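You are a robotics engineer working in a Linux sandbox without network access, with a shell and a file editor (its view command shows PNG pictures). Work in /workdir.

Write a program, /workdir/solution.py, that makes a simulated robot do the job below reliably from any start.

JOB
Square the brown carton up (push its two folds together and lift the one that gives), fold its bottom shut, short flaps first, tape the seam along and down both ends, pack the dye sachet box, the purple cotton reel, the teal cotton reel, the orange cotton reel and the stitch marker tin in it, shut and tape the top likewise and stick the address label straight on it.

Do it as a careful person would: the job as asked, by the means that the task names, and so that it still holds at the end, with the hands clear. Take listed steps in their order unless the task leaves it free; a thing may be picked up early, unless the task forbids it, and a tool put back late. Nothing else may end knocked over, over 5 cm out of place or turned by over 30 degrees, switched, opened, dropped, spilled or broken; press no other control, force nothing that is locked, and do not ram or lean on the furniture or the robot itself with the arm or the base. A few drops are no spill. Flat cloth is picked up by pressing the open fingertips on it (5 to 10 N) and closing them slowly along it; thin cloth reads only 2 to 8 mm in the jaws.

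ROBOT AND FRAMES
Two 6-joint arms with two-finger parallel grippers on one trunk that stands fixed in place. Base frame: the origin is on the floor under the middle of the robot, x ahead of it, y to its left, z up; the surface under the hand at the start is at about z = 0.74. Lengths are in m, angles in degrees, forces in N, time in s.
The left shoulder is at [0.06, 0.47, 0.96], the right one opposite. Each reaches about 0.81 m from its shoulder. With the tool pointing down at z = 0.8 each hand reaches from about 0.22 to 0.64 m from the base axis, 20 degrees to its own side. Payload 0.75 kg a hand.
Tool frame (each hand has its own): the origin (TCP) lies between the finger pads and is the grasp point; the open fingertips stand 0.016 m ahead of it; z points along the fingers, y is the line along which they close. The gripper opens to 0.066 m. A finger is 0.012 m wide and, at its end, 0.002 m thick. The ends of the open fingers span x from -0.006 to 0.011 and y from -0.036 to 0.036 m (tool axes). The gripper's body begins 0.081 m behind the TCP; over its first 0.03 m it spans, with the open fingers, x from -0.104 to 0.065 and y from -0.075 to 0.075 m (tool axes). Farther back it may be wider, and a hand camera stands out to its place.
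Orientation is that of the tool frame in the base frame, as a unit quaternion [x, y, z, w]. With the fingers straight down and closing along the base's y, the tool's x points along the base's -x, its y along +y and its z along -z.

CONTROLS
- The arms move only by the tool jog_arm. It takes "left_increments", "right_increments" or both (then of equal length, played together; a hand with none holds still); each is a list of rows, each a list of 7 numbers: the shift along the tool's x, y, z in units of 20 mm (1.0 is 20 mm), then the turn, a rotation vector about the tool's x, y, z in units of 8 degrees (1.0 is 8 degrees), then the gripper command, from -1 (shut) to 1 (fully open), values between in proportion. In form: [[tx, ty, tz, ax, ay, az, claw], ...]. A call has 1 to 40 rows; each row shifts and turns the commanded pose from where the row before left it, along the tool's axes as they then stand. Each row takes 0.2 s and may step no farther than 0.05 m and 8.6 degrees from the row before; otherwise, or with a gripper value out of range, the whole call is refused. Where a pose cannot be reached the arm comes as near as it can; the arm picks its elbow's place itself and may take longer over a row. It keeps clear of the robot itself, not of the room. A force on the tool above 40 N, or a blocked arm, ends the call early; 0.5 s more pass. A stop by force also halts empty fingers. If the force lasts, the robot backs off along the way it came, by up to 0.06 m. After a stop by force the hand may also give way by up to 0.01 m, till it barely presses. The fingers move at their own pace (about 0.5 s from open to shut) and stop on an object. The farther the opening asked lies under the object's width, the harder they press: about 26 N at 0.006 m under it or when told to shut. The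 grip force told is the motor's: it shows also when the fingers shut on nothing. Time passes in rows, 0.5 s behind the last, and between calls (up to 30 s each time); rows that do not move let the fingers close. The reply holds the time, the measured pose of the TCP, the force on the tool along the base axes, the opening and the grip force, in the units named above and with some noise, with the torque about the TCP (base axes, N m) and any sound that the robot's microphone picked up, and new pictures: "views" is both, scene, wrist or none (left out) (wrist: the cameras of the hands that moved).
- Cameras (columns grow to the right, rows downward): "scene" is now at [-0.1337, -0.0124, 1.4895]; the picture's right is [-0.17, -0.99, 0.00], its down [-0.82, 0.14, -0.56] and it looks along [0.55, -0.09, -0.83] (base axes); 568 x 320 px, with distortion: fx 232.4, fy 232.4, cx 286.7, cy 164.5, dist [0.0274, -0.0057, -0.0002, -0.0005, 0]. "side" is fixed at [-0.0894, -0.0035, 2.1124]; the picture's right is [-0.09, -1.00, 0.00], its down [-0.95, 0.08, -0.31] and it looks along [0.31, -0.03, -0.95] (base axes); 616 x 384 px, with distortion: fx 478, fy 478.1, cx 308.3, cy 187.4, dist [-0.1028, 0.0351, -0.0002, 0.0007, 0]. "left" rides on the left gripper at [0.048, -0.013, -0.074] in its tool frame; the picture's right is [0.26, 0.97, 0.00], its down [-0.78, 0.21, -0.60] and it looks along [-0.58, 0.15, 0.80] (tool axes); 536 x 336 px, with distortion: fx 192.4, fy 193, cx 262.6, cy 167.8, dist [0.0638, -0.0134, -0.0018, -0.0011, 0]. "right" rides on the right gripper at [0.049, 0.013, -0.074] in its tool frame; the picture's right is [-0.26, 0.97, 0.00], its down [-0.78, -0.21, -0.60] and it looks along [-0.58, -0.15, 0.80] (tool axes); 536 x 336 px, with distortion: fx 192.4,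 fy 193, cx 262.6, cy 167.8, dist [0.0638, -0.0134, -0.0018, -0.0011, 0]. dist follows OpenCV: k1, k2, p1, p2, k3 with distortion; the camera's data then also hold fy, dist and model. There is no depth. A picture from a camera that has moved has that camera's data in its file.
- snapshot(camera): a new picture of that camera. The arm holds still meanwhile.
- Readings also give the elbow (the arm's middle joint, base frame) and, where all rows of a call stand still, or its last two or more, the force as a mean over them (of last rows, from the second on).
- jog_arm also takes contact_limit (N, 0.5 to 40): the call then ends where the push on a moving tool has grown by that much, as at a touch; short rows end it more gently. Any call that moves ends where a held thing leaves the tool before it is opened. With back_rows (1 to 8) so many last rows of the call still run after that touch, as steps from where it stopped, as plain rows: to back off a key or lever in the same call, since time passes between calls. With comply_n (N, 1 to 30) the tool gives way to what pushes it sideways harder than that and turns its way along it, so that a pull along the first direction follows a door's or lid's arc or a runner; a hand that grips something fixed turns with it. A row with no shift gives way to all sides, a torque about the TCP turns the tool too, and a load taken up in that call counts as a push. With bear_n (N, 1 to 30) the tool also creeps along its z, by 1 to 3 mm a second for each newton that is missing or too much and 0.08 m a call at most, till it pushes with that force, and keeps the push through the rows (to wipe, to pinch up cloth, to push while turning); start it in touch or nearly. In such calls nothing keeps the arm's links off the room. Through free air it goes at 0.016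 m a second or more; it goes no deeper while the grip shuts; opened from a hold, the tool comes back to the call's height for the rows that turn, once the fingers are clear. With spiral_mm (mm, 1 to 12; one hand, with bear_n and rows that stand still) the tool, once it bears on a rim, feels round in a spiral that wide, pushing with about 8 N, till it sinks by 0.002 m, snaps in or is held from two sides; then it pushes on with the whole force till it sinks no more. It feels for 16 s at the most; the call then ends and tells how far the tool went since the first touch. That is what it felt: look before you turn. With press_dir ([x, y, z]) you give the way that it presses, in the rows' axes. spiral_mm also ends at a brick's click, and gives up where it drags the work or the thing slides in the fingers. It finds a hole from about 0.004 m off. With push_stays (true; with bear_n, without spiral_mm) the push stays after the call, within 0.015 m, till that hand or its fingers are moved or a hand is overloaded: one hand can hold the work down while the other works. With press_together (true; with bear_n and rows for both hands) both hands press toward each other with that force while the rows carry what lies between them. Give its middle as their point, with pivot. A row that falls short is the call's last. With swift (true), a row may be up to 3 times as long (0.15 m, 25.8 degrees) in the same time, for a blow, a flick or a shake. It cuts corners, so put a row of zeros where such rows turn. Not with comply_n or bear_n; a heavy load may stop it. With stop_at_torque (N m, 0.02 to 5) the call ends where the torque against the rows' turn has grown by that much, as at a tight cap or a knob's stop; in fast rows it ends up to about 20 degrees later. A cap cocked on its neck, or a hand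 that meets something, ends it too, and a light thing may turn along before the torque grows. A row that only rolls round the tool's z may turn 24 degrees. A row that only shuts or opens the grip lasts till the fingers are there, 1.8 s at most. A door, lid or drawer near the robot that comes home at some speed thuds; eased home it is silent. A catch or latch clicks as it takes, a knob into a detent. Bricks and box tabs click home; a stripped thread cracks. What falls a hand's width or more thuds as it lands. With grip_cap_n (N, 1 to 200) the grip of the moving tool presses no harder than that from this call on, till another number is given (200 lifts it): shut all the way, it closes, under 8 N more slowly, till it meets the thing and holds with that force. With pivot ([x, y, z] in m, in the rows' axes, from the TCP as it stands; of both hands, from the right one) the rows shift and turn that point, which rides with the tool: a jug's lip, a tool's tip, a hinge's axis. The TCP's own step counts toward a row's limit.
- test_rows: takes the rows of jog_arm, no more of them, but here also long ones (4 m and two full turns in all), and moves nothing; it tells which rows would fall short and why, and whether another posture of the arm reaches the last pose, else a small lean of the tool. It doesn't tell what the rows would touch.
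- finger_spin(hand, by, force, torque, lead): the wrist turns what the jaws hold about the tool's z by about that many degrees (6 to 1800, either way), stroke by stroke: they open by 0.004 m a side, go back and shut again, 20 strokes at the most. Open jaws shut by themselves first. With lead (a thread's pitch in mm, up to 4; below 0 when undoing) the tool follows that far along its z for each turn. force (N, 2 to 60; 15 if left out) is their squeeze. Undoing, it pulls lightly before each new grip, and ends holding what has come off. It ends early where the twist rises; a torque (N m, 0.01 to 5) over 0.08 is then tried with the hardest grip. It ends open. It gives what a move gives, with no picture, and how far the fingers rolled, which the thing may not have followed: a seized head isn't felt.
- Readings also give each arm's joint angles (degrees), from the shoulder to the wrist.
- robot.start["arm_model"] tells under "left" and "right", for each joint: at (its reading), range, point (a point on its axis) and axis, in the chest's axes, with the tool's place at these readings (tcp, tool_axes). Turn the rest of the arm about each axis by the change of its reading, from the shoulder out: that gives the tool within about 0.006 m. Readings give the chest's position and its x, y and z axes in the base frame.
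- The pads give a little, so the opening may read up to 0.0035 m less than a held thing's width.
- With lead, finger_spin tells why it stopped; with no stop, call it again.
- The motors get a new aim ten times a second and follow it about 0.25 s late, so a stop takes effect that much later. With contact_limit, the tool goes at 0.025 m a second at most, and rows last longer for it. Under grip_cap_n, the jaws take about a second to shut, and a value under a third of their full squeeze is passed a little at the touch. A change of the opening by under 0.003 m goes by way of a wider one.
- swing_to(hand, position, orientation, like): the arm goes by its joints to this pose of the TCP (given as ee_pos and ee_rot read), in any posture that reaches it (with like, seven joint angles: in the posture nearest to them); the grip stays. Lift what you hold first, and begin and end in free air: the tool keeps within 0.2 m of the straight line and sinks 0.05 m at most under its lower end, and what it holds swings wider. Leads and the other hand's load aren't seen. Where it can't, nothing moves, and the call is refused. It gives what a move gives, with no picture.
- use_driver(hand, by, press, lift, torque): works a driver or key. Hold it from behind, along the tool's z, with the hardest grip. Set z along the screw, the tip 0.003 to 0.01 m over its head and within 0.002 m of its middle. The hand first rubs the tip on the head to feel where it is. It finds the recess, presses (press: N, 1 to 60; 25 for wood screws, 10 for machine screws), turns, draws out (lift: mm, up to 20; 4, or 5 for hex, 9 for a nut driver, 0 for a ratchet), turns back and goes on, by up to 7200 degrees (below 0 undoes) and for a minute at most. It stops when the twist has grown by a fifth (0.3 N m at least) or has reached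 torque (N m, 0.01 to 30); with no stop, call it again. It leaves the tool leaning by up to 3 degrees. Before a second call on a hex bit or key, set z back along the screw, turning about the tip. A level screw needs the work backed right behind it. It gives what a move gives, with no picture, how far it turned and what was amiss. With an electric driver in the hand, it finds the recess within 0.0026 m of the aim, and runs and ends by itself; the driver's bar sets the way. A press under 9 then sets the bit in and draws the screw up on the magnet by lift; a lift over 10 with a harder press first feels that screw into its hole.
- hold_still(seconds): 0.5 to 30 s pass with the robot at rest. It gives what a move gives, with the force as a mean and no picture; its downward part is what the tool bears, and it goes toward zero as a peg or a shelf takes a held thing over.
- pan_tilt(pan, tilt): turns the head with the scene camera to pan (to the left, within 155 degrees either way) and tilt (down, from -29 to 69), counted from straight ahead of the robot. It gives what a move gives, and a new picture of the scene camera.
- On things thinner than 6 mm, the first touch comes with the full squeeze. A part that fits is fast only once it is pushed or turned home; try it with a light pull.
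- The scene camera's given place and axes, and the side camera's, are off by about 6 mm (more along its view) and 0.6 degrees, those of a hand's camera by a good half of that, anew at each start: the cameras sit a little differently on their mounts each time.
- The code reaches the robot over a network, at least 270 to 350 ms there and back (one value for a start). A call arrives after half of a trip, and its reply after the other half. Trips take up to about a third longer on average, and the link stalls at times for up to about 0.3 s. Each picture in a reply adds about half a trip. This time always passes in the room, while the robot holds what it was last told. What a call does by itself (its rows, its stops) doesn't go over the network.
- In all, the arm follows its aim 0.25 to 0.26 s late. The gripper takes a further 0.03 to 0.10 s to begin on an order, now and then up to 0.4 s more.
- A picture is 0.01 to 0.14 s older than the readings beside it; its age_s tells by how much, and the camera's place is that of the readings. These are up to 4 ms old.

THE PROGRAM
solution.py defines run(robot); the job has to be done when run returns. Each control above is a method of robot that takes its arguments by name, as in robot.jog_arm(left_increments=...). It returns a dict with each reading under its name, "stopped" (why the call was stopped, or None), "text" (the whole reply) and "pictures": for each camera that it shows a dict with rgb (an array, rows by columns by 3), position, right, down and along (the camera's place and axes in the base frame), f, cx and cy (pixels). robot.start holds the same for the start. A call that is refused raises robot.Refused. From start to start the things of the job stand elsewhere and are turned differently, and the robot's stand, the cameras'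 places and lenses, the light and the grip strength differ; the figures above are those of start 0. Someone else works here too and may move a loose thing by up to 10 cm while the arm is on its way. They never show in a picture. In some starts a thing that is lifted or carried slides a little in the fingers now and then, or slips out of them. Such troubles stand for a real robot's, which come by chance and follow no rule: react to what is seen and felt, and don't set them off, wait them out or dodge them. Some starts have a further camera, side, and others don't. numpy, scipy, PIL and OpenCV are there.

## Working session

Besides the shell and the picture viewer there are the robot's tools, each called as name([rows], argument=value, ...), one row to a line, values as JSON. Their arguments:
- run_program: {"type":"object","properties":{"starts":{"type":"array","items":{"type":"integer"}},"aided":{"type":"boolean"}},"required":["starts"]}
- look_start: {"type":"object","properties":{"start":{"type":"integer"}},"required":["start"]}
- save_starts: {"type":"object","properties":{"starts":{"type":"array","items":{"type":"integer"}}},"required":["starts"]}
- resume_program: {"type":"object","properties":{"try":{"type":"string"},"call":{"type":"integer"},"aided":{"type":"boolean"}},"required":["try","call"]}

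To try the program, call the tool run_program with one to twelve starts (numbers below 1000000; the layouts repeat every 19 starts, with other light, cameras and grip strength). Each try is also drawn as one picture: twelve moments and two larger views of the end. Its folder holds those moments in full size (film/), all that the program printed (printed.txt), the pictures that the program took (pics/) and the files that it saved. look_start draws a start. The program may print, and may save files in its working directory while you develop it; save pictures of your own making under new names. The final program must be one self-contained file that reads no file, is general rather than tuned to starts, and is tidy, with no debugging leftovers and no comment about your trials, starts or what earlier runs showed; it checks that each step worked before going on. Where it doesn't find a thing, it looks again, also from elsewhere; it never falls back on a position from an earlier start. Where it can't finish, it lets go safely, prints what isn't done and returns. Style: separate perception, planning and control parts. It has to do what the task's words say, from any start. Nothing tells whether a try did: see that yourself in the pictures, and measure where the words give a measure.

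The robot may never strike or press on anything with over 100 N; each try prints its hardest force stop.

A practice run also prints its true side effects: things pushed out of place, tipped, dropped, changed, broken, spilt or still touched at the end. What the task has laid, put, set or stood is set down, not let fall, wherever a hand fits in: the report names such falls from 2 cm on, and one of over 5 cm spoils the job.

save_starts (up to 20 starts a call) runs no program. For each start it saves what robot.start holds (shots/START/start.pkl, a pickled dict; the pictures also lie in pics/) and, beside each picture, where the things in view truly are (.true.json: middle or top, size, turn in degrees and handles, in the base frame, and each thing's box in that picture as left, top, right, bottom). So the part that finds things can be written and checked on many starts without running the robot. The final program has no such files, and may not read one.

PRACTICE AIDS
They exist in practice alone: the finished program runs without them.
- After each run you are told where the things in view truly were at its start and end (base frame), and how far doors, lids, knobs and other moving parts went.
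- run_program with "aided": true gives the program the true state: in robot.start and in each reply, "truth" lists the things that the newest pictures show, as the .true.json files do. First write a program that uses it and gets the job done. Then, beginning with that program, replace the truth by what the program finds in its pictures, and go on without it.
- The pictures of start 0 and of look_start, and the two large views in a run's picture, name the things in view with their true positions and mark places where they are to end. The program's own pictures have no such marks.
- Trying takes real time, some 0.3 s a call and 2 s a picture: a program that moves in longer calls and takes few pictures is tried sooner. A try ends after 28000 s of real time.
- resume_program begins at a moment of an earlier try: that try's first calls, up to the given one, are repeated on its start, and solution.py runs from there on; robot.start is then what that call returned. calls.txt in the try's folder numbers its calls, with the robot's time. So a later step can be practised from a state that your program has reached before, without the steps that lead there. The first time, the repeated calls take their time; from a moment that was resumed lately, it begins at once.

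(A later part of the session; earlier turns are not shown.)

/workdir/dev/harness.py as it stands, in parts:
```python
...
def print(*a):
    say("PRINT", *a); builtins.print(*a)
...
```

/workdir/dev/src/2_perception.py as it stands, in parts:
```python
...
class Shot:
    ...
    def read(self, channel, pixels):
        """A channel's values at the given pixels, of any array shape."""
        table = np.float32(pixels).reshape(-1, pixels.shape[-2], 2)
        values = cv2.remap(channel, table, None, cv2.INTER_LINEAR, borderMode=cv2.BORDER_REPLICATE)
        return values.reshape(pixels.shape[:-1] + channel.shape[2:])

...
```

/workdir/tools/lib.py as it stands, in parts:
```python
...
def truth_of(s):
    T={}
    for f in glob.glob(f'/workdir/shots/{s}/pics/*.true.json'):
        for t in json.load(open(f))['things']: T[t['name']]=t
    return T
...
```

```bash
cd /workdir && cat dev/harness.py tools/mk.py tools/v.py tools/lib.py; ls; ls runs 2>/dev/null | tail -5
```

```text
# ---- development harness (not part of the final program) ----
import pickle, base64, traceback, sys, time as _time, builtins
np.set_printoptions(precision=4, suppress=True, linewidth=220)
_LOG = open("log.txt", "w")
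def say(*a):
    _LOG.write(" ".join(str(x) for x in a) + "\n"); _LOG.flush()
def _pack(o):
    if isinstance(o, (_Rec,)): return None
    if isinstance(o, dict): return {k: _pack(v) for k, v in o.items() if k != "pictures"}
    if isinstance(o, (list, tuple, set)): return type(o)(_pack(v) for v in o)
    if type(o).__name__ in globals() and hasattr(o, "__dict__"): return {"__c": type(o).__name__, "d": _pack(vars(o))}
    return o
def _unpack(o):
    if isinstance(o, dict) and "__c" in o:
        x = object.__new__(globals()[o["__c"]]); x.__dict__.update(_unpack(o["d"])); return x
    if isinstance(o, dict): return {k: _unpack(v) for k, v in o.items()}
    if isinstance(o, (list, tuple, set)): return type(o)(_unpack(v) for v in o)
    return o
def _carton(T):
    o = [n[13:].replace(" flap", "").replace("bottom", "B").replace("top", "T").replace(" wall", "W").replace("front", "f").replace("back", "b").replace("left", "l").replace("right", "r").replace(" ", "") + "=%.0f" % t["now"] for n, t in T.items() if n.startswith("brown carton ") and "now" in t and abs(t["now"]) > 1.5]
    c, i = T.get("brown carton"), T.get("brown carton inside")
    return (f"in {i['top']} yaw {i['yaw']} " if i else "") + (f"tilt {c['tilt']} " if c else "") + " ".join(sorted(o))
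class _Rec:
    def __init__(s, robot, n):
        s.robot, s.start, s.Refused, s.n, s.log, s.job, s.last = robot, robot.start, robot.Refused, n, [], None, robot.start
    def __getattr__(s, name):
        def call(**kw):
            if WATCH and name == "jog_arm": kw.setdefault("views", WATCH)
            s.n += 1
            try: r = getattr(s.robot, name)(**kw)
            except s.Refused as e: say(s.n, "REFUSED", name, e); raise
            s.last = r
            f = sys._getframe(1); where = []
            while f and len(where) < 2:
                if not f.f_code.co_qualname.startswith(("Arms", "run", "_", "<")) and "<" not in f.f_code.co_name: where.append(f"{f.f_code.co_name}:{f.f_lineno}")
                f = f.f_back
            pics = {c: dict(p, rgb=cv2.imencode(".png", p["rgb"])[1].tobytes()) for c, p in (r.get("pictures") or {}).items()}
            job = s.job
            s.log.append(dict(n=s.n, name=name, where=where, r={k: v for k, v in r.items() if k != "pictures"}, pics=pics,
                              cal=job and _pack(job.calibration), goal=job and {h: _pack(job.arms.goal(h)) for h in SIDES}))
            if "survey" in str(where) and not r.get("stopped") and "out of reach" not in r["text"]: return r
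            line = f"{s.n} t{r.get('time_s',0):.0f} {where[0] if where else ''} {name[:4]}"
            if name == "snapshot": line += " " + kw["camera"]
            for h in SIDES:
                if job and (h + "_increments" in kw or kw.get("hand") == h):
                    job.arms.reading = r; p, g = job.arms.pose(h), job.arms.goal(h).pose
                    line += f" | {h[0]} {np.round(origin(p), 3)} e{np.round((origin(p) - origin(g)) * 1000).astype(int)} r{apart(p, g)[1]:.1f}"
                    if job.arms.goal(h).push.any(): line += f" F{np.round(r[h + '_wrist_force']).astype(int)} T{length(r[h + '_wrist_torque']):.2f}"
                    if job.arms.goal(h).opening < 0.065: line += f" o{r[h + '_opening']:.4f}"
            say(line)
            for l in r["text"].split("\n"):
                if not l.startswith(("time_s", "left_", "right_", "chest", "head", "left joints", "right joints", "stops so")) and l.strip() and l not in ("stopped: None", "taken"): say("    TEXT", l[:200])
            T = {t["name"]: t for t in r.get("truth", [])}
            if pics and T and "survey" not in str(where) and _carton(T) not in ("", getattr(s, "_said", None)): s._said = _carton(T); say("      TRUE", s._said)
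            return r
        call.__name__ = name
        return call
def print(*a):
    say("PRINT", *a); builtins.print(*a)
def run(robot):
    state = _unpack(pickle.loads(base64.b64decode(STATE))) if STATE else None
    rec = _Rec(robot, state["n"] if state else 0); marks = {}
    if state:
        job = state["job"]; job.arms.robot = rec; job.arms.reading = robot.start
        for k, v in vars(Job(rec)).items(): job.__dict__.setdefault(k, v)
    else: job = Job(rec)
    rec.job = job
    try:
        for k, (name, step) in enumerate(job.steps() + [("end", lambda: None)]):
            if state and k < state["k"]: continue
            marks[k] = dict(k=k, n=rec.n, name=name, job=_pack(job))
            if k >= STOP: break
            say(f"== {k} {name} (call {rec.n})"); step()
        if "extra" in globals(): extra(job)
    except Exception:
        say("EXC", traceback.format_exc()[-1200:])
    finally:
        pickle.dump(dict(log=rec.log, marks=marks, job=_pack(job)), open("log.pkl", "wb"))
# mk.py [final] [stop=N] [watch=scene|both] [from=RUN:STEP] [extra=file] -> solution.py
import sys,glob,pickle,base64,py_compile
o=dict(a.split('=') if '=' in a else (a,1) for a in sys.argv[1:])
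src=''.join(open(f).read() for f in sorted(glob.glob('/workdir/dev/src/[1-5]_*.py')))
if 'final' not in o:
    st=None
    if 'from' in o:
        r,k=o['from'].split(':'); run=glob.glob(f'/workdir/runs/{r}*')[0]; m=pickle.load(open(run+'/log.pkl','rb'))['marks'][int(k)]
        st=base64.b64encode(pickle.dumps(m)).decode(); print('resume',run.split('/')[-1],'call',m['n'],'step',m['name'])
    src+=open('/workdir/dev/harness.py').read()+f"\nSTOP={o.get('stop',99)}\nWATCH={o.get('watch')!r}\nSTATE={st!r}\n"
    if 'extra' in o: src+=open(o['extra']).read()
open('/workdir/solution.py','w').write(src); py_compile.compile('/workdir/solution.py',doraise=True)
# v.py run first last [cams|none] [n] : log lines and a montage
exec(open('/workdir/tools/lib.py').read())
a=sys.argv[1:]; R=Run(a[0]); lo=int(a[1]) if len(a)>1 else 0; hi=int(a[2]) if len(a)>2 else 9999
on=lo==0
for l in open(R.dir+'/log.txt'):
    w=l.split(' ')[0]
    if w.isdigit(): on=lo<=int(w)<=hi
    if (on and not(' snap ' in l and len(a)>3)) or l.startswith('EXC'): print(l.rstrip()[:200])
cams=a[3].split(',') if len(a)>3 else ['none']
S=R.shots(lo,hi,cams); N=int(a[4]) if len(a)>4 else 12
if len(S)>N: S=[S[i] for i in np.linspace(0,len(S)-1,N).round().astype(int)]
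ims=[]
for s in S:
    im=s.rgb
    if s.name in('scene','side'):
        P=np.array([0.36,-0.1,0.85]); u=s.project(P); k=200/(s.focal[0]/length(s.eye-P)*0.36)
        im=cv2.warpAffine(im,np.array([[k,0,200-u[0]*k],[0,k,130-u[1]*k]]),(400,260),flags=cv2.INTER_CUBIC)
    else: im=cv2.resize(im,(400,251),interpolation=cv2.INTER_AREA)
    im=im.copy(); cv2.putText(im,f'{s.n} {s.name}',(3,14),0,0.5,(255,255,0),1); ims.append(im)
if ims: show(ims,4 if len(ims)>6 else 3)
# shared by the offline tools: the program's parts, and access to recorded runs
import sys,glob,os,pickle,json,time
for _f in sorted(glob.glob('/workdir/dev/src/[1-5]_*.py')): exec(compile(open(_f).read(),_f,'exec'))
np.set_printoptions(precision=4,suppress=True,linewidth=200)
def truth_of(s):
    T={}
    for f in glob.glob(f'/workdir/shots/{s}/pics/*.true.json'):
        for t in json.load(open(f))['things']: T[t['name']]=t
    return T
def readpose(r,h):
    p=shift(*r[h+'_ee_pos']); p[:3,:3]=Rotation.from_quat(r[h+'_ee_rot']).as_matrix(); return p
def show(ims,cols=3,scale=1,name='a'):
    h=max(i.shape[0] for i in ims); w=max(i.shape[1] for i in ims)
    ims=[np.pad(i if i.ndim==3 else np.dstack([i]*3),((0,h-i.shape[0]),(0,w-i.shape[1]),(0,0))) for i in ims]
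    cols=min(cols,len(ims))
    while len(ims)%cols: ims.append(ims[0]*0)
    m=np.vstack([np.hstack(ims[i:i+cols]) for i in range(0,len(ims),cols)]).astype(np.uint8)
    cv2.imwrite(f'/workdir/view/{name}.png',cv2.resize(m,None,fx=scale,fy=scale,interpolation=cv2.INTER_AREA if scale<1 else cv2.INTER_CUBIC)[...,::-1])
def draw(shot,boxes,k=1,im=None,col=(0,255,0)):
    if im is None: im=cv2.resize(shot.rgb,None,fx=k,fy=k,interpolation=cv2.INTER_CUBIC)
    i,l,a=edge_points(boxes,0.004); P=place_points(boxes,i,l); P=P[shot.shows(P)]
    for u in (shot.project(P)+0.5)*k: im[int(u[1]),int(u[0])]=col
    return im
def _unpack(o):
    if isinstance(o, dict) and "__c" in o:
        x = object.__new__(globals()[o["__c"]]); x.__dict__.update(_unpack(o["d"])); return x
    if isinstance(o, dict): return {k: _unpack(v) for k, v in o.items()}
    if isinstance(o, (list, tuple, set)): return type(o)(_unpack(v) for v in o)
    return o
class Run:
    def __init__(s,name='-'):
        s.dir=sorted(glob.glob('/workdir/runs/*'))[-1] if name=='-' else name if '/' in name else sorted(glob.glob(f'/workdir/runs/{name}*'))[0]
        d=pickle.load(open(s.dir+'/log.pkl','rb')); s.log={e['n']:e for e in d['log']}; s.marks=d['marks']; s.job=_unpack(d['job']); s.name=s.dir.split('/')[-1]
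        last=next((e['r'] for e in s.log.values() if 'left_ee_pos' in e['r']),{})
        for e in s.log.values(): last=e['r']=dict({k:v for k,v in last.items() if k!='truth'},**e['r'])
    def at(s,k): return _unpack(s.marks[k]['job'])
    def shot(s,n,c=None,cal=True):
        e=s.log[n]; c=c or next(iter(e['pics'])); p=dict(e['pics'][c]); p['rgb']=cv2.imdecode(np.frombuffer(p['rgb'],np.uint8),1)
        x=Shot(c,p,joints_for(c,readpose(e['r'],c)) if c in SIDES else None); x.n=n
        return s.job.calibration.correct(x) if cal and c!='side' else x
    def shots(s,a=0,b=9999,cams=None,cal=True): return [s.shot(n,c,cal) for n,e in s.log.items() if a<=n<=b for c in e['pics'] if (c in cams if cams else c!='side')]
    def truth(s,a=0,b=9999): return {t['name']:t for n,e in s.log.items() if a<=n<=b for t in e['r'].get('truth',[])}
__pycache__
dev
pics
runs
shots
solution.py
start0
tools
view
043_start15
044_start13
044_start5
045_start13
045_start5
```

```bash
cd /workdir && cat dev/common.py dev/e8.py dev/e9.py dev/e11.py dev/e12.py dev/e13.py
```

```text
def folds(b):
    T=b.truth(); i=T['brown carton inside']; a=np.radians(i['yaw'])
    u=np.array([np.cos(a),np.sin(a),0]); v=np.array([-u[1],u[0],0])
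    p=np.array(T['brown carton']['centre']) if 'brown carton' in T else np.array(i['top'])+0.045*v
    p[2]=0.74
    return p-0.11*u,p+0.26*u,u,v
def ang(b):
    T=b.truth()
    for n in('left','right'):
        if f'brown carton {n} wall' in T: return T[f'brown carton {n} wall']['now']
    return 180-T['brown carton back wall']['now'] if 'brown carton back wall' in T else -1
def show(b,tag):
    T=b.truth(); print('   ',tag,'ang',ang(b),[(n[13:],T[n]['centre'],T[n].get('tilt')) for n in('brown carton','brown carton left wall','brown carton back wall') if n in T])
def gun(b,tag=''):
    T=b.truth(); g=T.get('red tape gun'); print('   ',tag,'GUN',g and [g.get(k) for k in('centre','yaw','tilt','handles')]); return g
def others(b):
    for n,t in b.truth().items():
        if not any(k in n for k in('carton','reel','tin','dye','gun','feeder','leaflet','address')): print('    THING',t)
def gunframe(gamma,travel):
    t=unit(travel); g=np.cross(-Z,-t); e=-Z*np.cos(np.radians(gamma))-t*np.sin(np.radians(gamma)); return np.c_[e,np.cross(g,e),g]
ROLLER=np.array([0.139,-0.048,0])
def truegun(b):
    from scipy.optimize import least_squares
    g=b.truth().get('red tape gun')
    if not g: return None
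    d=np.array(g['handles'][0])-g['centre']
    def res(x,G0):
        G=Rot.from_rotvec(x).as_matrix()@G0
        return np.r_[(G@[-0.0934,-0.017,0]-d)*1000,np.degrees(np.arccos(np.clip(G[2,2],-1,1)))-g['tilt'],((np.degrees(np.arctan2(G[1,0],G[0,0]))-g['yaw']+180)%360-180)*np.hypot(G[0,0],G[1,0])*0.5]
    G0=b.pose('right')[1]@b.Rg.T
    x=least_squares(res,np.zeros(3),args=(G0,)).x
    return np.array(g['centre']),Rot.from_rotvec(x).as_matrix()@G0
def diag(t): return np.sqrt(0.22**2+0.15**2+2*0.22*0.15*np.cos(np.radians(t)))
def corner(P,R): return np.array(P,float)-R@np.array([-0.006,0,0.016]),R
def glide(b,goals,n,**kw):
    paths={}
    for h,(p,R,F) in goals.items():
        F0=b.force[h]; F=np.array(F,float)
        paths[h]=[(*w,None,F0+(F-F0)*(i+1)/n) for i,w in enumerate(b.line(b.cmd[h],(p,R),n))]; b.force[h]=F
    return b.play(paths,**kw)
def tip(P,R): return np.array(P,float)-R[:,2]*0.016,R
def sync(b,hands=('left','right')):
    for h in hands: b.swing(h,*b.pose(h))
def sd(a): return np.sin(np.radians(a))
def cd(a): return np.cos(np.radians(a))
CAMP={'left':np.array([0.048,-0.013,-0.074]),'right':np.array([0.049,0.013,-0.074])}
def look(b,h,eye,target):
    along=unit([-0.58,0.15*(1 if h=='left' else -1),0.8]); d=unit(np.array(target)-eye); best=None
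    R0=Rot.align_vectors([d],[along])[0].as_matrix()
    for a in range(0,360,15):
        R=rot(d,a)@R0; p=eye-R@CAMP[h]; q=ik(h,p,R)
        if q is None: continue
        cost=np.abs(q-b.q(h)).sum()*0.002-(p[2]-eye[2])*10
        if best is None or cost<best[0]: best=(cost,p,R)
    if best is None: print('NO LOOK'); return
    b.swing(h,best[1],best[2]); b.snap(h); others(b)
def putgun(b):
    G=rot(Z,10); c=np.array([0.471,-0.456,0.769])
    Rg=frame([sd(45),0,-cd(45)],[-1,0,-1]); p,R=c+G@np.array([-0.055,-0.017,-0.008]),G@Rg
    b.via('right',[(p+Z*0.3,R),(p+Z*0.06,R)],astep=7); b.move('right',p+Z*0.01,R,step=0.01); b.jaw('right',1); b.move('right',p+Z*0.25)
def jmove(b,h,p,R,near=None,deg=5,**kw):
    q0=ik(h,*b.cmd[h],b.q(h)); q1=ik(h,p,R,near if near is not None else q0)
    n=int(np.ceil(np.abs(q1-q0).max()/deg))+1
    while True:
        P=[fk(h,q0+(q1-q0)*t) for t in np.arange(0,n+1)/n]
        if max(np.linalg.norm(rotvec(a[1].T@c[1])) for a,c in zip(P,P[1:]))<7 and max(np.linalg.norm(a[0]-c[0]) for a,c in zip(P,P[1:]))<0.035: break
        n+=2
    return b.play({h:P[1:]},**kw)
def go(b):
    b.head(-10,50)
    b.snap('side'); A,C,u,v=folds(b)
    HL=lambda t:rot(v,-t)@frame(-Z,-u); HR=lambda t:rot(v,t)@frame(-Z,u)
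    L=lambda d,z,t=14:corner(A-u*d+Z*(z+0.0015),HL(t))
    R=lambda d,z,t=14:corner(C+u*d+Z*(z+0.0015),HR(t))
    b.move2(L(0.015,0.06),R(0.015,0.06))
    b.move2(L(0.015,0.002),R(0.015,0.002),step=0.01)
    b.move2(L(0,.002),R(0,0.0105),step=0.004)
    b.push(left=u*12-2*Z,right=-u*12,views='scene'); show(b,'push')
    arc=lambda t,tl=14:R(-0.15*(1-np.cos(np.radians(t))),0.007+0.15*np.sin(np.radians(t)),tl)
    b.move2(L(0,.002),arc(10),step=0.005,views='scene'); show(b,'lift')
    for f in (16,20,24):
        b.push(left=u*f-2*Z,right=-u*f,views='scene'); show(b,f)
        if ang(b)>9: break
    for t,f,tl in((20,14,14),(35,9,20),(50,6,30)):
        d=unit(u*(0.22+0.15*np.cos(np.radians(t)))+Z*0.15*np.sin(np.radians(t)))
        glide(b,dict(left=(*L(0,0.002,tl),u*f-1*Z),right=(*arc(t,tl),-d*f)),6,views='scene'); show(b,t)
    B=A+0.22*u+0.003*Z
    def hold(t,e,tl,tr,f,n,tag,gap=0):
        a=B-0.22*(np.cos(np.radians(e))*u-np.sin(np.radians(e))*Z); c=B+0.15*(np.cos(np.radians(t-e))*u+np.sin(np.radians(t-e))*Z); d=unit(c-a)
        up=lambda t:Z*0.006*np.clip((t-45)/40,0,1)
        glide(b,dict(left=(*corner(a-d*gap+up(tl),HL(tl)),d*f),right=(*corner(c+d*gap+up(tr),HR(tr)),-d*f)),n,views='scene'); show(b,tag)
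    hold(75,8,50,40,4,8,'a')
    hold(100,26,75,55,3,8,'b')
    hold(130,43,90,70,3,8,'c')
    hold(115,24,75,60,2,8,'d')
    hold(98,4,55,50,1,8,'e')
    hold(85,0,50,45,0,8,'f',0.02)
    b.move2((b.cmd['left'][0]-0.03*u+Z*0.12,b.cmd['left'][1]),(b.cmd['right'][0]+0.05*u+Z*0.05,b.cmd['right'][1]),views='scene')
    b.snap('side'); b.carton()
def tip(P,R): return np.array(P,float)-R[:,2]*0.016,R
def go(b):
    b.snap('side'); T=b.truth()
    l=np.array(T['brown carton left wall']['centre']); r=np.array(T['brown carton right wall']['centre'])
    u=unit((r-l)*[1,1,0]); M=(l+r)/2+0.008*Z
    def hold(M,u,gap,roll,tilt,f,n,tag):
        v=np.cross(Z,u); Q=rot(-u,roll); d=(0.113+gap)*u
        glide(b,dict(left=(*tip(M-d,Q@rot(v,-tilt)@frame(-Z,-u)),u*f),right=(*tip(M+d,Q@rot(v,tilt)@frame(-Z,u)),-u*f)),n,views='scene'); show(b,tag)
    hold(M+0.04*Z,u,0.03,0,65,0,8,'pre')
    hold(M,u,0.02,0,65,0,4,'pre')
    hold(M,u,0.0,0,65,7,6,'squeeze')
    M=np.array([0.40,-0.05,0.92]); u=-Y
    hold(M,u,0,0,88,7,10,'lifted')
    hold(M,u,0,90,90,7,16,'rolled')
    M[2]=0.866
    hold(M,u,0,90,90,7,8,'down')
    hold(M,u,0,90,90,0,4,'loose')
    hold(M,u,0.04,90,90,0,4,'free')
    b.snap('side'); b.carton()
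def go(b):
    sync(b)
    M=np.array([0.386,-0.045,0.917]); u=-Y; v=X
    HS=(('left',-1),('right',1))
    g=0.75; half=0.033*(g+1)/2
    b.grip={'left':g,'right':g}
    R=rot(u,10)@DOWN
    print(R)
    def at(s,d,z): return tip(M+s*u*(0.11-d+half)+Z*(z+0.005)+v*0.01,R)
    b.move2(at(-1,-0.04,0.04),at(1,-0.04,0.04),views='scene')
    P=[(-0.03,0.04),(-0.02,0.04),(-0.01,0.04),(0,0.04),(0.01,0.038),(0.02,0.034),(0.028,0.027),(0.034,0.018),(0.038,0.008),(0.04,-0.002),(0.038,-0.012),(0.035,-0.02),(0.032,-0.027)]
    b.play({h:[at(s,*w) for w in P] for h,s in HS},views='scene'); b.carton('down')
    b.play({h:[(*at(s,half+0.002,-0.027),gg) for gg in (0.5,0.2,-0.1,-0.4,-0.7,-1,-1,-1)] for h,s in HS},views='both'); b.carton('pinch')
    b.play({h:[(*at(s,half+0.002,-0.027),gg) for gg in (0,0.5,0.5)] for h,s in HS},views='scene'); b.carton('open')
    b.move2(at(-1,half,0.08),at(1,half,0.08),views='scene'); b.carton('up')
    b.move2(at(-1,-0.05,0.1),at(1,-0.05,0.1),views='scene'); b.carton('up')
    b.last=b.r.hold_still(seconds=10); b.snap('side'); b.carton('later')
def go(b):
    b.grip={'left':-1,'right':-1}
    sync(b)
    HS=(('left',-1),('right',1))
    M0=np.array([0.386,-0.046,0.917]); M=np.array([0.36,-0.06,0.917])
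    P0={h:b.pose(h) for h,s in HS}
    def car(h,t,dz):
        Q=rot(Z,60*t); return M0+(M-M0)*t+Q@(P0[h][0]-M0)+Z*dz,Q@P0[h][1]
    b.play({h:[car(h,0,0.012),car(h,0,0.022)]+[car(h,t,0.022) for t in np.linspace(0,1,16)]+[car(h,1,0.014),car(h,1,0.006)] for h,s in HS},views='scene'); b.carton('turned')
    b.play({h:[(*b.cmd[h],g) for g in(0,0.5,0.5)] for h,s in HS})
    b.move2(*[(b.cmd[h][0]+Z*0.06,b.cmd[h][1]) for h,s in HS],views='scene'); b.carton('up')
    i=b.truth()['brown carton inside']; M=np.array(i['top']); M[2]=0.917; u=rot(Z,i['yaw'])@X; v=np.cross(Z,u)
    def long(s,a,r,off=0.008):
        R=rot(u,-s*-50)@frame(-Z,-s*v)
        R=frame(-Z*cd(50)+s*v*sd(50),-s*v*cd(50)-Z*sd(50))
        return tip(M-s*v*(0.076-r*sd(a)+off*cd(a))+Z*(r*cd(a)+0.006*sd(a)+0.008),R)
    b.grip={'left':1,'right':1}
    b.move2((b.cmd['left'][0]+np.array([-0.05,0.06,0.05]),rot(X,-20)@b.cmd['left'][1]),(b.cmd['right'][0]+np.array([0.02,-0.08,0.05]),rot(X,20)@b.cmd['right'][1]))
    b.move2(long(-1,0,0.11,0.05),long(1,0,0.11,0.05))
    b.move2(long(-1,0,0.058,0.03),long(1,0,0.058,0.03),views='scene'); b.carton('pre')
    def row(s,a,k=1):
        r=0.058-0.003*a/90; F=k*0.008*min(a,8+0.39*a)/r
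        return (*long(s,a,r),None,F*(s*v*cd(a)-Z*sd(a)))
    for lo,hi in((0,30),(35,60),(65,90)):
        b.play({h:[row(s,a) for a in np.arange(lo,hi+1,5)] for h,s in HS},views='scene'); b.carton('long')
    b.play({h:[row(s,a,max(0,(a-45)/40)) for a in np.arange(83,10,-7)] for h,s in HS},views='scene'); b.carton('rel')
    b.move2(*[(b.cmd[h][0]+Z*0.03-s*v*0.07,b.cmd[h][1]) for h,s in HS],views='scene'); b.carton('up')
def go(b):
    sync(b)
    M=np.array([0.361,-0.056,0.917]); u=rot(Z,-31)@X; v=np.cross(Z,u)
    b.grip={'left':1,'right':1}
    R=frame(-Z+u,-u-Z)
    b.via('left',[(b.cmd['left'][0]+Z*0.03,b.cmd['left'][1]),tip(M-u*0.075+Z*0.095,R)])
    b.move('left',*tip(M-u*0.075+Z*0.06,R),views='both')
    glide(b,{'left':(*tip(M-u*0.075+Z*0.008,R),-Z*18)},10,views='both'); b.carton('hold')
    b.head(-20,48)
    G=rot(Z,10); c=np.array([0.471,-0.456,0.769]); beta=45
    Rg=frame([np.sin(np.radians(beta)),0,-np.cos(np.radians(beta))],[-1,0,-1]); pg=np.array([-0.055,-0.017,-0.008])
    p,R=c+G@pg,G@Rg
    b.via('right',[(p+Z*0.2,R),(p+Z*0.05,R)])
    b.move('right',p,R,step=0.01)
    b.jaw('right',-1,n=5)
    b.move('right',p+Z*0.08,step=0.01)
    b.move('right',p+Z*0.25,step=0.02,views='both'); gun(b); b.carton()
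    b.Rg=Rg; c,G=truegun(b); p,R=b.pose('right'); Rg=G.T@R; pg=G.T@(p-c); print('Rg',Rg.tolist(),'pg',pg.tolist())
    def at(r,gamma):
        G=gunframe(gamma,-u); return np.array(r)-G@ROLLER+G@pg,G@Rg
    b.via('right',[at(M+u*0.16-v*0.1+Z*0.08,30),at(M+u*0.16+Z*0.03,0)],astep=5,views='both'); gun(b); b.snap('left'); b.snap('side')
```

```bash
cd /workdir && cat dev/e16.py dev/tape.py dev/e20.py dev/e21.py; cat tools/t_find.py
```

```text
def go(b):
    sync(b,('right',)); b.head(-30,52)
    G=rot(Z,10); c=np.array([0.471,-0.456,0.769])
    beta=28
    Rg=b.Rg=frame([sd(beta),0,-cd(beta)],[1,0,1e-3]); pg=np.array([-0.055,-0.017,-0.008])
    p,R=c+G@pg,G@Rg
    print(ik_all('right',p,R))
    b.move('right',b.cmd['right'][0]-Y*0.1)
    jmove(b,'right',p+Z*0.15,R,near=np.array([0,0,90,0,60,170]))
    b.move('right',p+Z*0.05,R)
    b.move('right',p,R,step=0.01)
    b.jaw('right',-1,n=5,views='wrist'); gun(b,'grip')
    glide(b,{'right':(p+Z*0.06,R,Z*4)},8,views='both'); gun(b,'lift')
    b.move('right',p+Z*0.3,step=0.03,views='both'); gun(b,'moved')
    c,G=truegun(b); p,R=b.pose('right'); Rg=G.T@R; pg=G.T@(p-c); print('Rg',rotvec(Rg@b.Rg.T),'pg',pg)
    M=np.array([0.360,-0.058,0.919]); u=rot(Z,-32)@X; v=np.cross(Z,u)
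    def at(a,z,gamma=0,w=0):
        G=gunframe(gamma,-u); return M+u*a+v*w+Z*(z+0.014)-G@ROLLER+G@pg,G@Rg
    for w in ((0.127,-0.05,0),(0.1,0,10),(0.05,0,15),(0,0,20),(-0.05,0,30),(-0.11,0,45),(-0.127,-0.05,60)): print(ik('right',*at(*w)))
    jmove(b,'right',*at(0.1,0.05,10,-0.15),views='both'); gun(b,'hover')
    c,G=truegun(b); p,R=b.pose('right'); Rg=G.T@R; pg=G.T@(p-c); print('Rg',rotvec(Rg@b.Rg.T),'pg',pg)
    b.snap('side')
class Taper:
    def __init__(s,b,M=(0.360,-0.058,0.9185),yaw=-32):
        s.b=b; s.M=np.array(M); s.u=rot(Z,yaw)@X; s.v=np.cross(Z,s.u); s.B=np.c_[s.u,s.v,Z]
        b.grip['right']=-1; sync(b,('right',)); b.Rg=frame([sd(45),0,-cd(45)],[1,0,1e-3]); b.snap('right'); s.W=Z*4.5; b.force['right']=s.W
        s.off=np.zeros(3); s.dG=np.eye(3); s.hold()
    def hold(s):
        b=s.b; c,G=truegun(b); p,R=b.pose('right'); s.Rg=G.T@R; s.pg=G.T@(p-c)
    def at(s,a,w,z,gamma,F=(0,0,0)):
        G=gunframe(gamma,-s.u); r=s.M+s.B@np.array([a,w,z])+s.off; p=r-G@ROLLER+G@s.pg; F=s.B@np.array(F,float)
        return p,G@s.Rg,None,np.r_[F+s.W,np.cross(r-p,F)+np.cross(G@(np.array([0.03,0,0])-s.pg),s.W)]
    def state(s,tag):
        t=truegun(s.b); r=s.B.T@(t[0]+t[1]@ROLLER-s.M); s.r=r
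        print('    >>',tag,'roller',np.round(r*1000,1),'gamma %.1f'%np.degrees(np.arctan2(t[1][:,0]@s.u,-t[1][2,0])),'g',np.round(np.degrees(s.B.T@t[1][:,2])[[0,2]],1),'T',np.round(s.B.T@s.b.last['right_wrist_torque'],2),[l for l in s.b.last['text'].split('\n') if 'heard' in l]); others(s.b)
    def go(s,tag,*pts,step=0.005,views="wrist"):
        path=[]
        for w in pts:
            w=np.r_[w[:4],w[4] if len(w)>4 else (0,0,0)].astype(float); a=s.now
            n=int(max(1,np.ceil(np.linalg.norm((w-a)[:3])/step),np.ceil(abs(w[3]-a[3])/3),np.ceil(np.abs(w-a)[4:].max()/1.5)))
            for t in np.arange(1,n+1)/n:
                x=a+(w-a)*t; path.append(s.at(*x[:4],x[4:]))
            s.now=w
        s.b.play({'right':path},views=views); s.state(tag)
    def hover(s,a,w,z,gamma,n=2):
        s.now=np.array([a,w,z,gamma,0,0,0.])
        s.b.move('right',*s.at(a,w,z,gamma)[:2],astep=5); s.go('hover',(a,w,z,gamma))
        for i in range(n):
            s.hold(); s.go('fix',(a,w,z,gamma)); s.off+=s.B@(np.array([a,w,z])-s.r)*0.9
        s.go('fixed',(a,w,z,gamma))
def go(b):
    T=Taper(b); r=0.014; u,v,M=T.u,T.v,T.M
    b.move('right',*T.at(0.16,-0.05,0.05,0)[:2],astep=5)
    T.hover(0.15,0.0,-0.04,-12)
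    T.go('touch',(0.130,0,-0.04,-12,(-6,0,0)))
    T.go('up',(0.130,0,-0.02,-12,(-6,0,0)))
    T.go('up',(0.130,0,0.0,-12,(-5,0,0)))
    T.go('corner',(0.128,0,0.008,-10,(-3.5,0,-1.5)),(0.121,0,0.014,-5,(-2.5,0,-2.5)),(0.11,0,0.016,0,(-1.5,0,-4)),views='both')
    T.go('top',(0.0,0,0.016,15,(-1.5,0,-5)),views='both'); b.carton()
    sync(b,('left',))
    R=frame(-Z*cd(50)-v*sd(50),v*cd(50)-Z*sd(50))
    b.move('left',b.cmd['left'][0]+Z*0.05-u*0.02,step=0.01)
    b.via('left',[tip(M+v*0.09-u*0.03+Z*0.05,R),tip(M+v*0.06-u*0.01+Z*0.03,R)])
    glide(b,{'left':(*tip(M+v*0.06-u*0.01+Z*0.008,R),-Z*15)},6,views='both'); b.carton('hold')
    T.go('top',(-0.105,0,0.016,35,(-1.5,0,-5)),views='both'); b.carton()
    T.go('corner',(-0.118,0,0.012,45,(0,0,-4)),(-0.125,0,0.0,55,(3,0,-3)),(-0.125,0,-0.01,60,(5,0,-1.5)),views='both'); b.carton()
    T.go('down',(-0.125,0,-0.03,65,(6,0,-1.5)),views='both'); b.carton()
    T.go('down',(-0.125,0,-0.05,65,(6,0,-1.5)),views='both'); b.carton()
def go(b):
    T=Taper(b); r=0.014; u,v,M=T.u,T.v,T.M
    b.move('right',*T.at(0.16,-0.05,0.05,0)[:2],astep=5)
    T.hover(0.15,0.0,-0.04,-12,n=1)
    T.go('touch',(0.130,0,-0.04,-12,(-10,0,0)))
    for z in (-0.03,-0.02,-0.01,0): T.go('up',(0.130,0,z,-12,(-10,0,0)))
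    T.go('corner',(0.128,0,0.008,-10,(-7,0,-1.5)),(0.121,0,0.014,-5,(-4,0,-5)))
    T.go('corner',(0.11,0,0.016,0,(-1.5,0,-10)))
    for a in (0.09,0.07,0.05,0.03,0.01): T.go('top',(a,0,0.016,min(15,(0.11-a)*200),(-1.5,0,-12)))
    sync(b,('left',))
    R=frame(-Z*cd(50)-v*sd(50),v*cd(50)-Z*sd(50))
    b.move('left',b.cmd['left'][0]+Z*0.05-u*0.02,step=0.01)
    b.via('left',[tip(M+v*0.09-u*0.03+Z*0.05,R),tip(M+v*0.06-u*0.01+Z*0.03,R)])
    glide(b,{'left':(*tip(M+v*0.06-u*0.01+Z*0.008,R),-Z*15)},6,views='both'); b.carton('hold')
    for a in (-0.02,-0.05,-0.08,-0.10): T.go('top',(a,0,0.016,15-a*200,(-1.5,0,-12)))
    T.go('corner',(-0.118,0,0.012,45,(0,0,-8)),(-0.125,0,0.0,55,(5,0,-4)),(-0.125,0,-0.01,60,(8,0,-1.5)),views='both'); b.carton()
    T.go('down',(-0.125,0,-0.03,65,(9,0,-1.5)),views='both'); b.carton()
    T.go('down',(-0.125,0,-0.05,65,(9,0,-1.5)),views='both'); b.carton()
exec(open('/workdir/tools/lib.py').read())
def test(tag,shots,T,g=np.zeros(3)):
    o=[]; av=[]; y=T['brown carton inside']['top'][1]; t0=time.time()
    for n in ['leaflet','address label','tape gun']+[n for n in PATTERNS if n in ITEMS]:
        c,r={'leaflet':((0.55,y-0.07),0.15),'tape gun':((0.42,y-0.42),0.2)}.get(n,((0.38,y+0.32),0.3))
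        p=find(shots,n,c,r,av if n!='tape gun' else ()); t=T.get(n) or T.get('red '+n)
        if p is not None and n in ITEMS: av.append(block(p,np.array(ITEMS[n])+0.03))
        if p is not None and n=='address label': av.append(block(p@shift(0.02),(0.16,0.14,0.1)))
        if p is not None and n=='leaflet': av.append(block(p@shift(0.1),(0.22,0.44,0.1)))
        w=f"{n[:3]} {find.score:.2f}"
        if p is None: w+=' NONE'
        elif t:
            tc=np.array(t['centre'])+g-(0.0965*X if n=='leaflet' else 0); w+=f" {length((origin(p)-tc)[:2])*1000:.0f}"
            if n in TURNS: w+=f"/{wrap(heading(p)-t['yaw']-(90 if n in('address label','leaflet') else 0),180):.0f}"
        o.append(w)
    print(tag,' | '.join(o),f'{time.time()-t0:.1f}s')
if len(sys.argv)==1:
  for k in range(19):
    d=pickle.load(open(f'/workdir/shots/{k}/start.pkl','rb')); s=Shot('scene',d['pictures']['scene']); cal=Calibration(); cal.balance([s]); cal.correct(s)
    test(k,[s],truth_of(k))
for n in sys.argv[1:] or ('045_start5','045_start13'):
    R=Run(n); T=R.truth(0,43); t=T['brown carton']; g=origin(R.at(1).carton.pose)-origin(lying_carton(*t['centre'][:2],t['yaw']).pose)
    test(n,[R.shot(5)],T,g); test(n,[R.shot(i) for i in(5,23,42)],T,g); test(n,R.shots(5,43),T,g)
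```

View /workdir/start0/pics/000_scene.png

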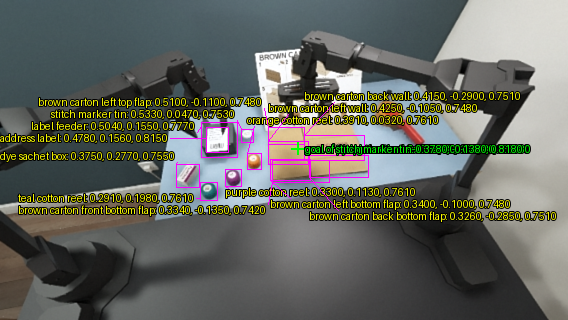

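```bash
cd /workdir && cat tools/lay2.py && python3 tools/lay2.py; python3 - <<'E'
exec(open('/workdir/tools/lib.py').read())
for s in range(19):
    T=truth_of(s); o=f'{s:2d}'
    for n in ['brown carton','dye sachet box','purple cotton reel','teal cotton reel','orange cotton reel','stitch marker tin','address label','red tape gun','leaflet']:
        t=T.get(n) or next((v for k,v in T.items() if n in k and n=='leaflet'),None)
        o+=' | '+(f"{t['centre'][0]*100:.0f},{t['centre'][1]*100:.0f}"+(f",{t['yaw']:.0f}" if 'reel' not in n and 'tin' not in n else '') if t else '-')
    print(o)
E
```

```text
import json,glob,numpy as np
for s in range(19):
    T={}
    for f in glob.glob(f'/workdir/shots/{s}/pics/*.true.json'):
        for t in json.load(open(f))['things']: T[t['name']]=t
    o=[]
    for n,t in T.items():
        if n.startswith('brown carton '): continue
        c=t.get('centre') or t.get('top')
        o.append(f"{n.split()[0][:4]}{n.split()[-1][:2]}({c[0]:.2f},{c[1]:.2f}"+(f",{t['yaw']:.0f})" if any(k in n for k in('carton','gun','feeder','dye','leaf')) and 'yaw' in t else ')'))
    print(s,' '.join(sorted(o)))
0 addrla(0.48,0.16) browca(0.42,-0.14,-93) dyebo(0.38,0.28,152) labefe(0.50,0.15,-92) oranre(0.39,0.03) purpre(0.33,0.11) stitti(0.53,0.05) tealre(0.29,0.20)
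1 addrla(0.48,0.23) browca(0.31,-0.04,-99) dyebo(0.36,0.32,94) oranre(0.36,0.14) purpre(0.28,0.15) stitti(0.27,0.25) tealre(0.25,0.37)
2 addrla(0.46,0.18) browca(0.37,-0.11,-90) dyebo(0.28,0.24,-164) oranre(0.38,0.10) purpre(0.30,0.11) stitti(0.47,0.06) tealre(0.40,0.31)
3 addrla(0.46,0.03) browca(0.34,-0.24,-90) dyebo(0.34,0.11,144) labefe(0.49,0.03,-90) oranre(0.36,-0.05) purpre(0.31,0.19) stitti(0.43,-0.10) tealre(0.24,0.03)
4 addrla(0.50,0.08) dyebo(0.40,0.24,-101) labefe(0.52,0.07,-97) oranre(0.41,0.01) purpre(0.32,-0.00) stitti(0.48,0.24) tealre(0.28,0.07)
5 addrla(0.45,0.11) dyebo(0.29,0.18,-95) labefe(0.47,0.12,-65) oranre(0.32,-0.03) purpre(0.22,-0.07) stitti(0.34,0.09) tealre(0.41,-0.07)
6 addrla(0.47,0.10) dyebo(0.31,0.28,-116) labefe(0.50,0.10,-81) leafle(0.60,-0.20,-86) oranre(0.34,0.02) purpre(0.43,0.28) stitti(0.30,0.16) tealre(0.26,0.03)
7 addrla(0.53,0.20) browca(0.38,-0.15,-87) dyebo(0.48,0.09,13) labefe(0.55,0.20,-90) oranre(0.29,0.04) purpre(0.43,0.21) stitti(0.41,0.31) tealre(0.33,0.34)
8 addrla(0.58,0.14) browca(0.33,-0.03,-82) dyebo(0.33,0.30,46) oranre(0.51,0.02) purpre(0.39,0.14) stitti(0.43,0.21) tealre(0.31,0.19)
9 addrla(0.46,0.23) dyebo(0.26,0.37,-95) labefe(0.49,0.23,-90) oranre(0.29,0.12) purpre(0.35,0.23) stitti(0.36,0.39) tealre(0.40,0.12)
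10 addrla(0.51,0.08) browca(0.39,-0.20,-90) dyebo(0.41,0.15,-175) oranre(0.47,0.21) purpre(0.40,0.01) stitti(0.33,0.01) tealre(0.30,0.13)
11 addrla(0.48,0.10) browca(0.36,-0.18,-84) dyebo(0.53,0.24,-79) labefe(0.51,0.09,-108) oranre(0.37,0.08) purpre(0.27,0.01) stitti(0.37,0.16) tealre(0.41,0.29)
12 addrla(0.48,0.08) browca(0.35,-0.15,-78) dyebo(0.26,0.27,161) labefe(0.51,0.08,-96) oranre(0.39,0.01) purpre(0.38,0.23) stitti(0.36,0.10) tealre(0.25,0.04)
13 addrla(0.48,-0.03) browca(0.34,-0.26,-90) dyebo(0.30,0.12,20) labefe(0.50,-0.03,-83) oranre(0.41,0.10) purpre(0.33,-0.08) stitti(0.26,-0.02) tealre(0.29,0.23)
14 addrla(0.53,0.18) browca(0.34,-0.12,-87) dyebo(0.41,0.22,13) oranre(0.38,0.12) purpre(0.27,0.06) stitti(0.44,0.31) tealre(0.30,0.17)
15 addrla(0.56,0.23) browca(0.44,-0.04,-90) dyebo(0.45,0.18,10) oranre(0.48,0.31) purpre(0.36,0.31) stitti(0.38,0.40) tealre(0.34,0.23)
16 addrla(0.53,-0.01) browca(0.34,-0.25,-86) dyebo(0.27,0.12,-52) oranre(0.36,0.10) purpre(0.36,-0.05) stitti(0.26,-0.08) tealre(0.42,0.21)
17 addrla(0.59,0.12) browca(0.38,-0.18,-87) dyebo(0.45,0.09,164) labefe(0.61,0.11,-110) oranre(0.57,0.24) purpre(0.36,0.18) stitti(0.35,0.04) tealre(0.45,0.20)
18 addrla(0.53,0.14) browca(0.31,-0.10,-99) dyebo(0.24,0.27,-109) oranre(0.38,0.10) purpre(0.24,0.09) stitti(0.27,0.17) tealre(0.39,0.24)
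 0 | 42,-14,-93 | 38,28,152 | 33,11 | 29,20 | 39,3 | 53,5 | 48,16,-92 | - | -
 1 | 31,-4,-99 | 36,32,94 | 28,15 | 25,37 | 36,14 | 27,25 | 48,23,-94 | - | -
 2 | 37,-11,-90 | 28,24,-164 | 30,11 | 40,31 | 38,10 | 47,6 | 46,18,-90 | - | -
 3 | 34,-24,-90 | 34,11,144 | 31,19 | 24,3 | 36,-5 | 43,-10 | 46,3,-90 | - | -
 4 | - | 40,24,-101 | 32,-0 | 28,7 | 40,1 | 48,24 | 50,8,-97 | - | -
 5 | - | 29,18,-95 | 22,-7 | 42,-7 | 32,-3 | 34,9 | 45,11,-65 | - | -
 6 | - | 31,28,-116 | 43,28 | 26,3 | 34,2 | 30,16 | 47,10,-81 | - | 60,-20,-86
 7 | 38,-15,-87 | 48,9,13 | 44,21 | 33,34 | 29,4 | 41,31 | 53,20,-90 | - | -
 8 | 33,-3,-82 | 33,30,46 | 39,14 | 31,19 | 51,2 | 43,21 | 58,14,-98 | - | -
 9 | - | 26,37,-95 | 35,23 | 40,12 | 29,12 | 36,39 | 46,23,-90 | - | -
10 | 39,-20,-90 | 42,15,-175 | 40,1 | 30,13 | 47,22 | 33,1 | 51,8,-90 | - | -
11 | 36,-18,-84 | 53,24,-79 | 27,1 | 41,29 | 37,8 | 37,16 | 48,10,-108 | - | -
12 | 35,-15,-78 | 26,27,161 | 38,23 | 25,4 | 39,2 | 36,10 | 48,8,-96 | - | -
13 | 34,-26,-90 | 30,12,20 | 33,-8 | 30,23 | 41,10 | 26,-2 | 48,-3,-83 | - | -
14 | 34,-12,-87 | 41,22,13 | 27,6 | 30,17 | 38,12 | 44,31 | 52,18,-105 | - | -
15 | 44,-4,-90 | 45,18,10 | 36,31 | 34,23 | 48,31 | 38,40 | 56,23,-90 | - | -
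16 | 34,-25,-86 | 27,12,-52 | 36,-5 | 42,21 | 36,10 | 26,-8 | 52,-1,-74 | - | -
17 | 38,-18,-87 | 45,9,164 | 36,18 | 45,20 | 57,24 | 35,4 | 59,12,-110 | - | -
18 | 31,-10,-99 | 24,27,-109 | 24,9 | 39,24 | 38,10 | 26,17 | 53,14,-89 | - | -
```

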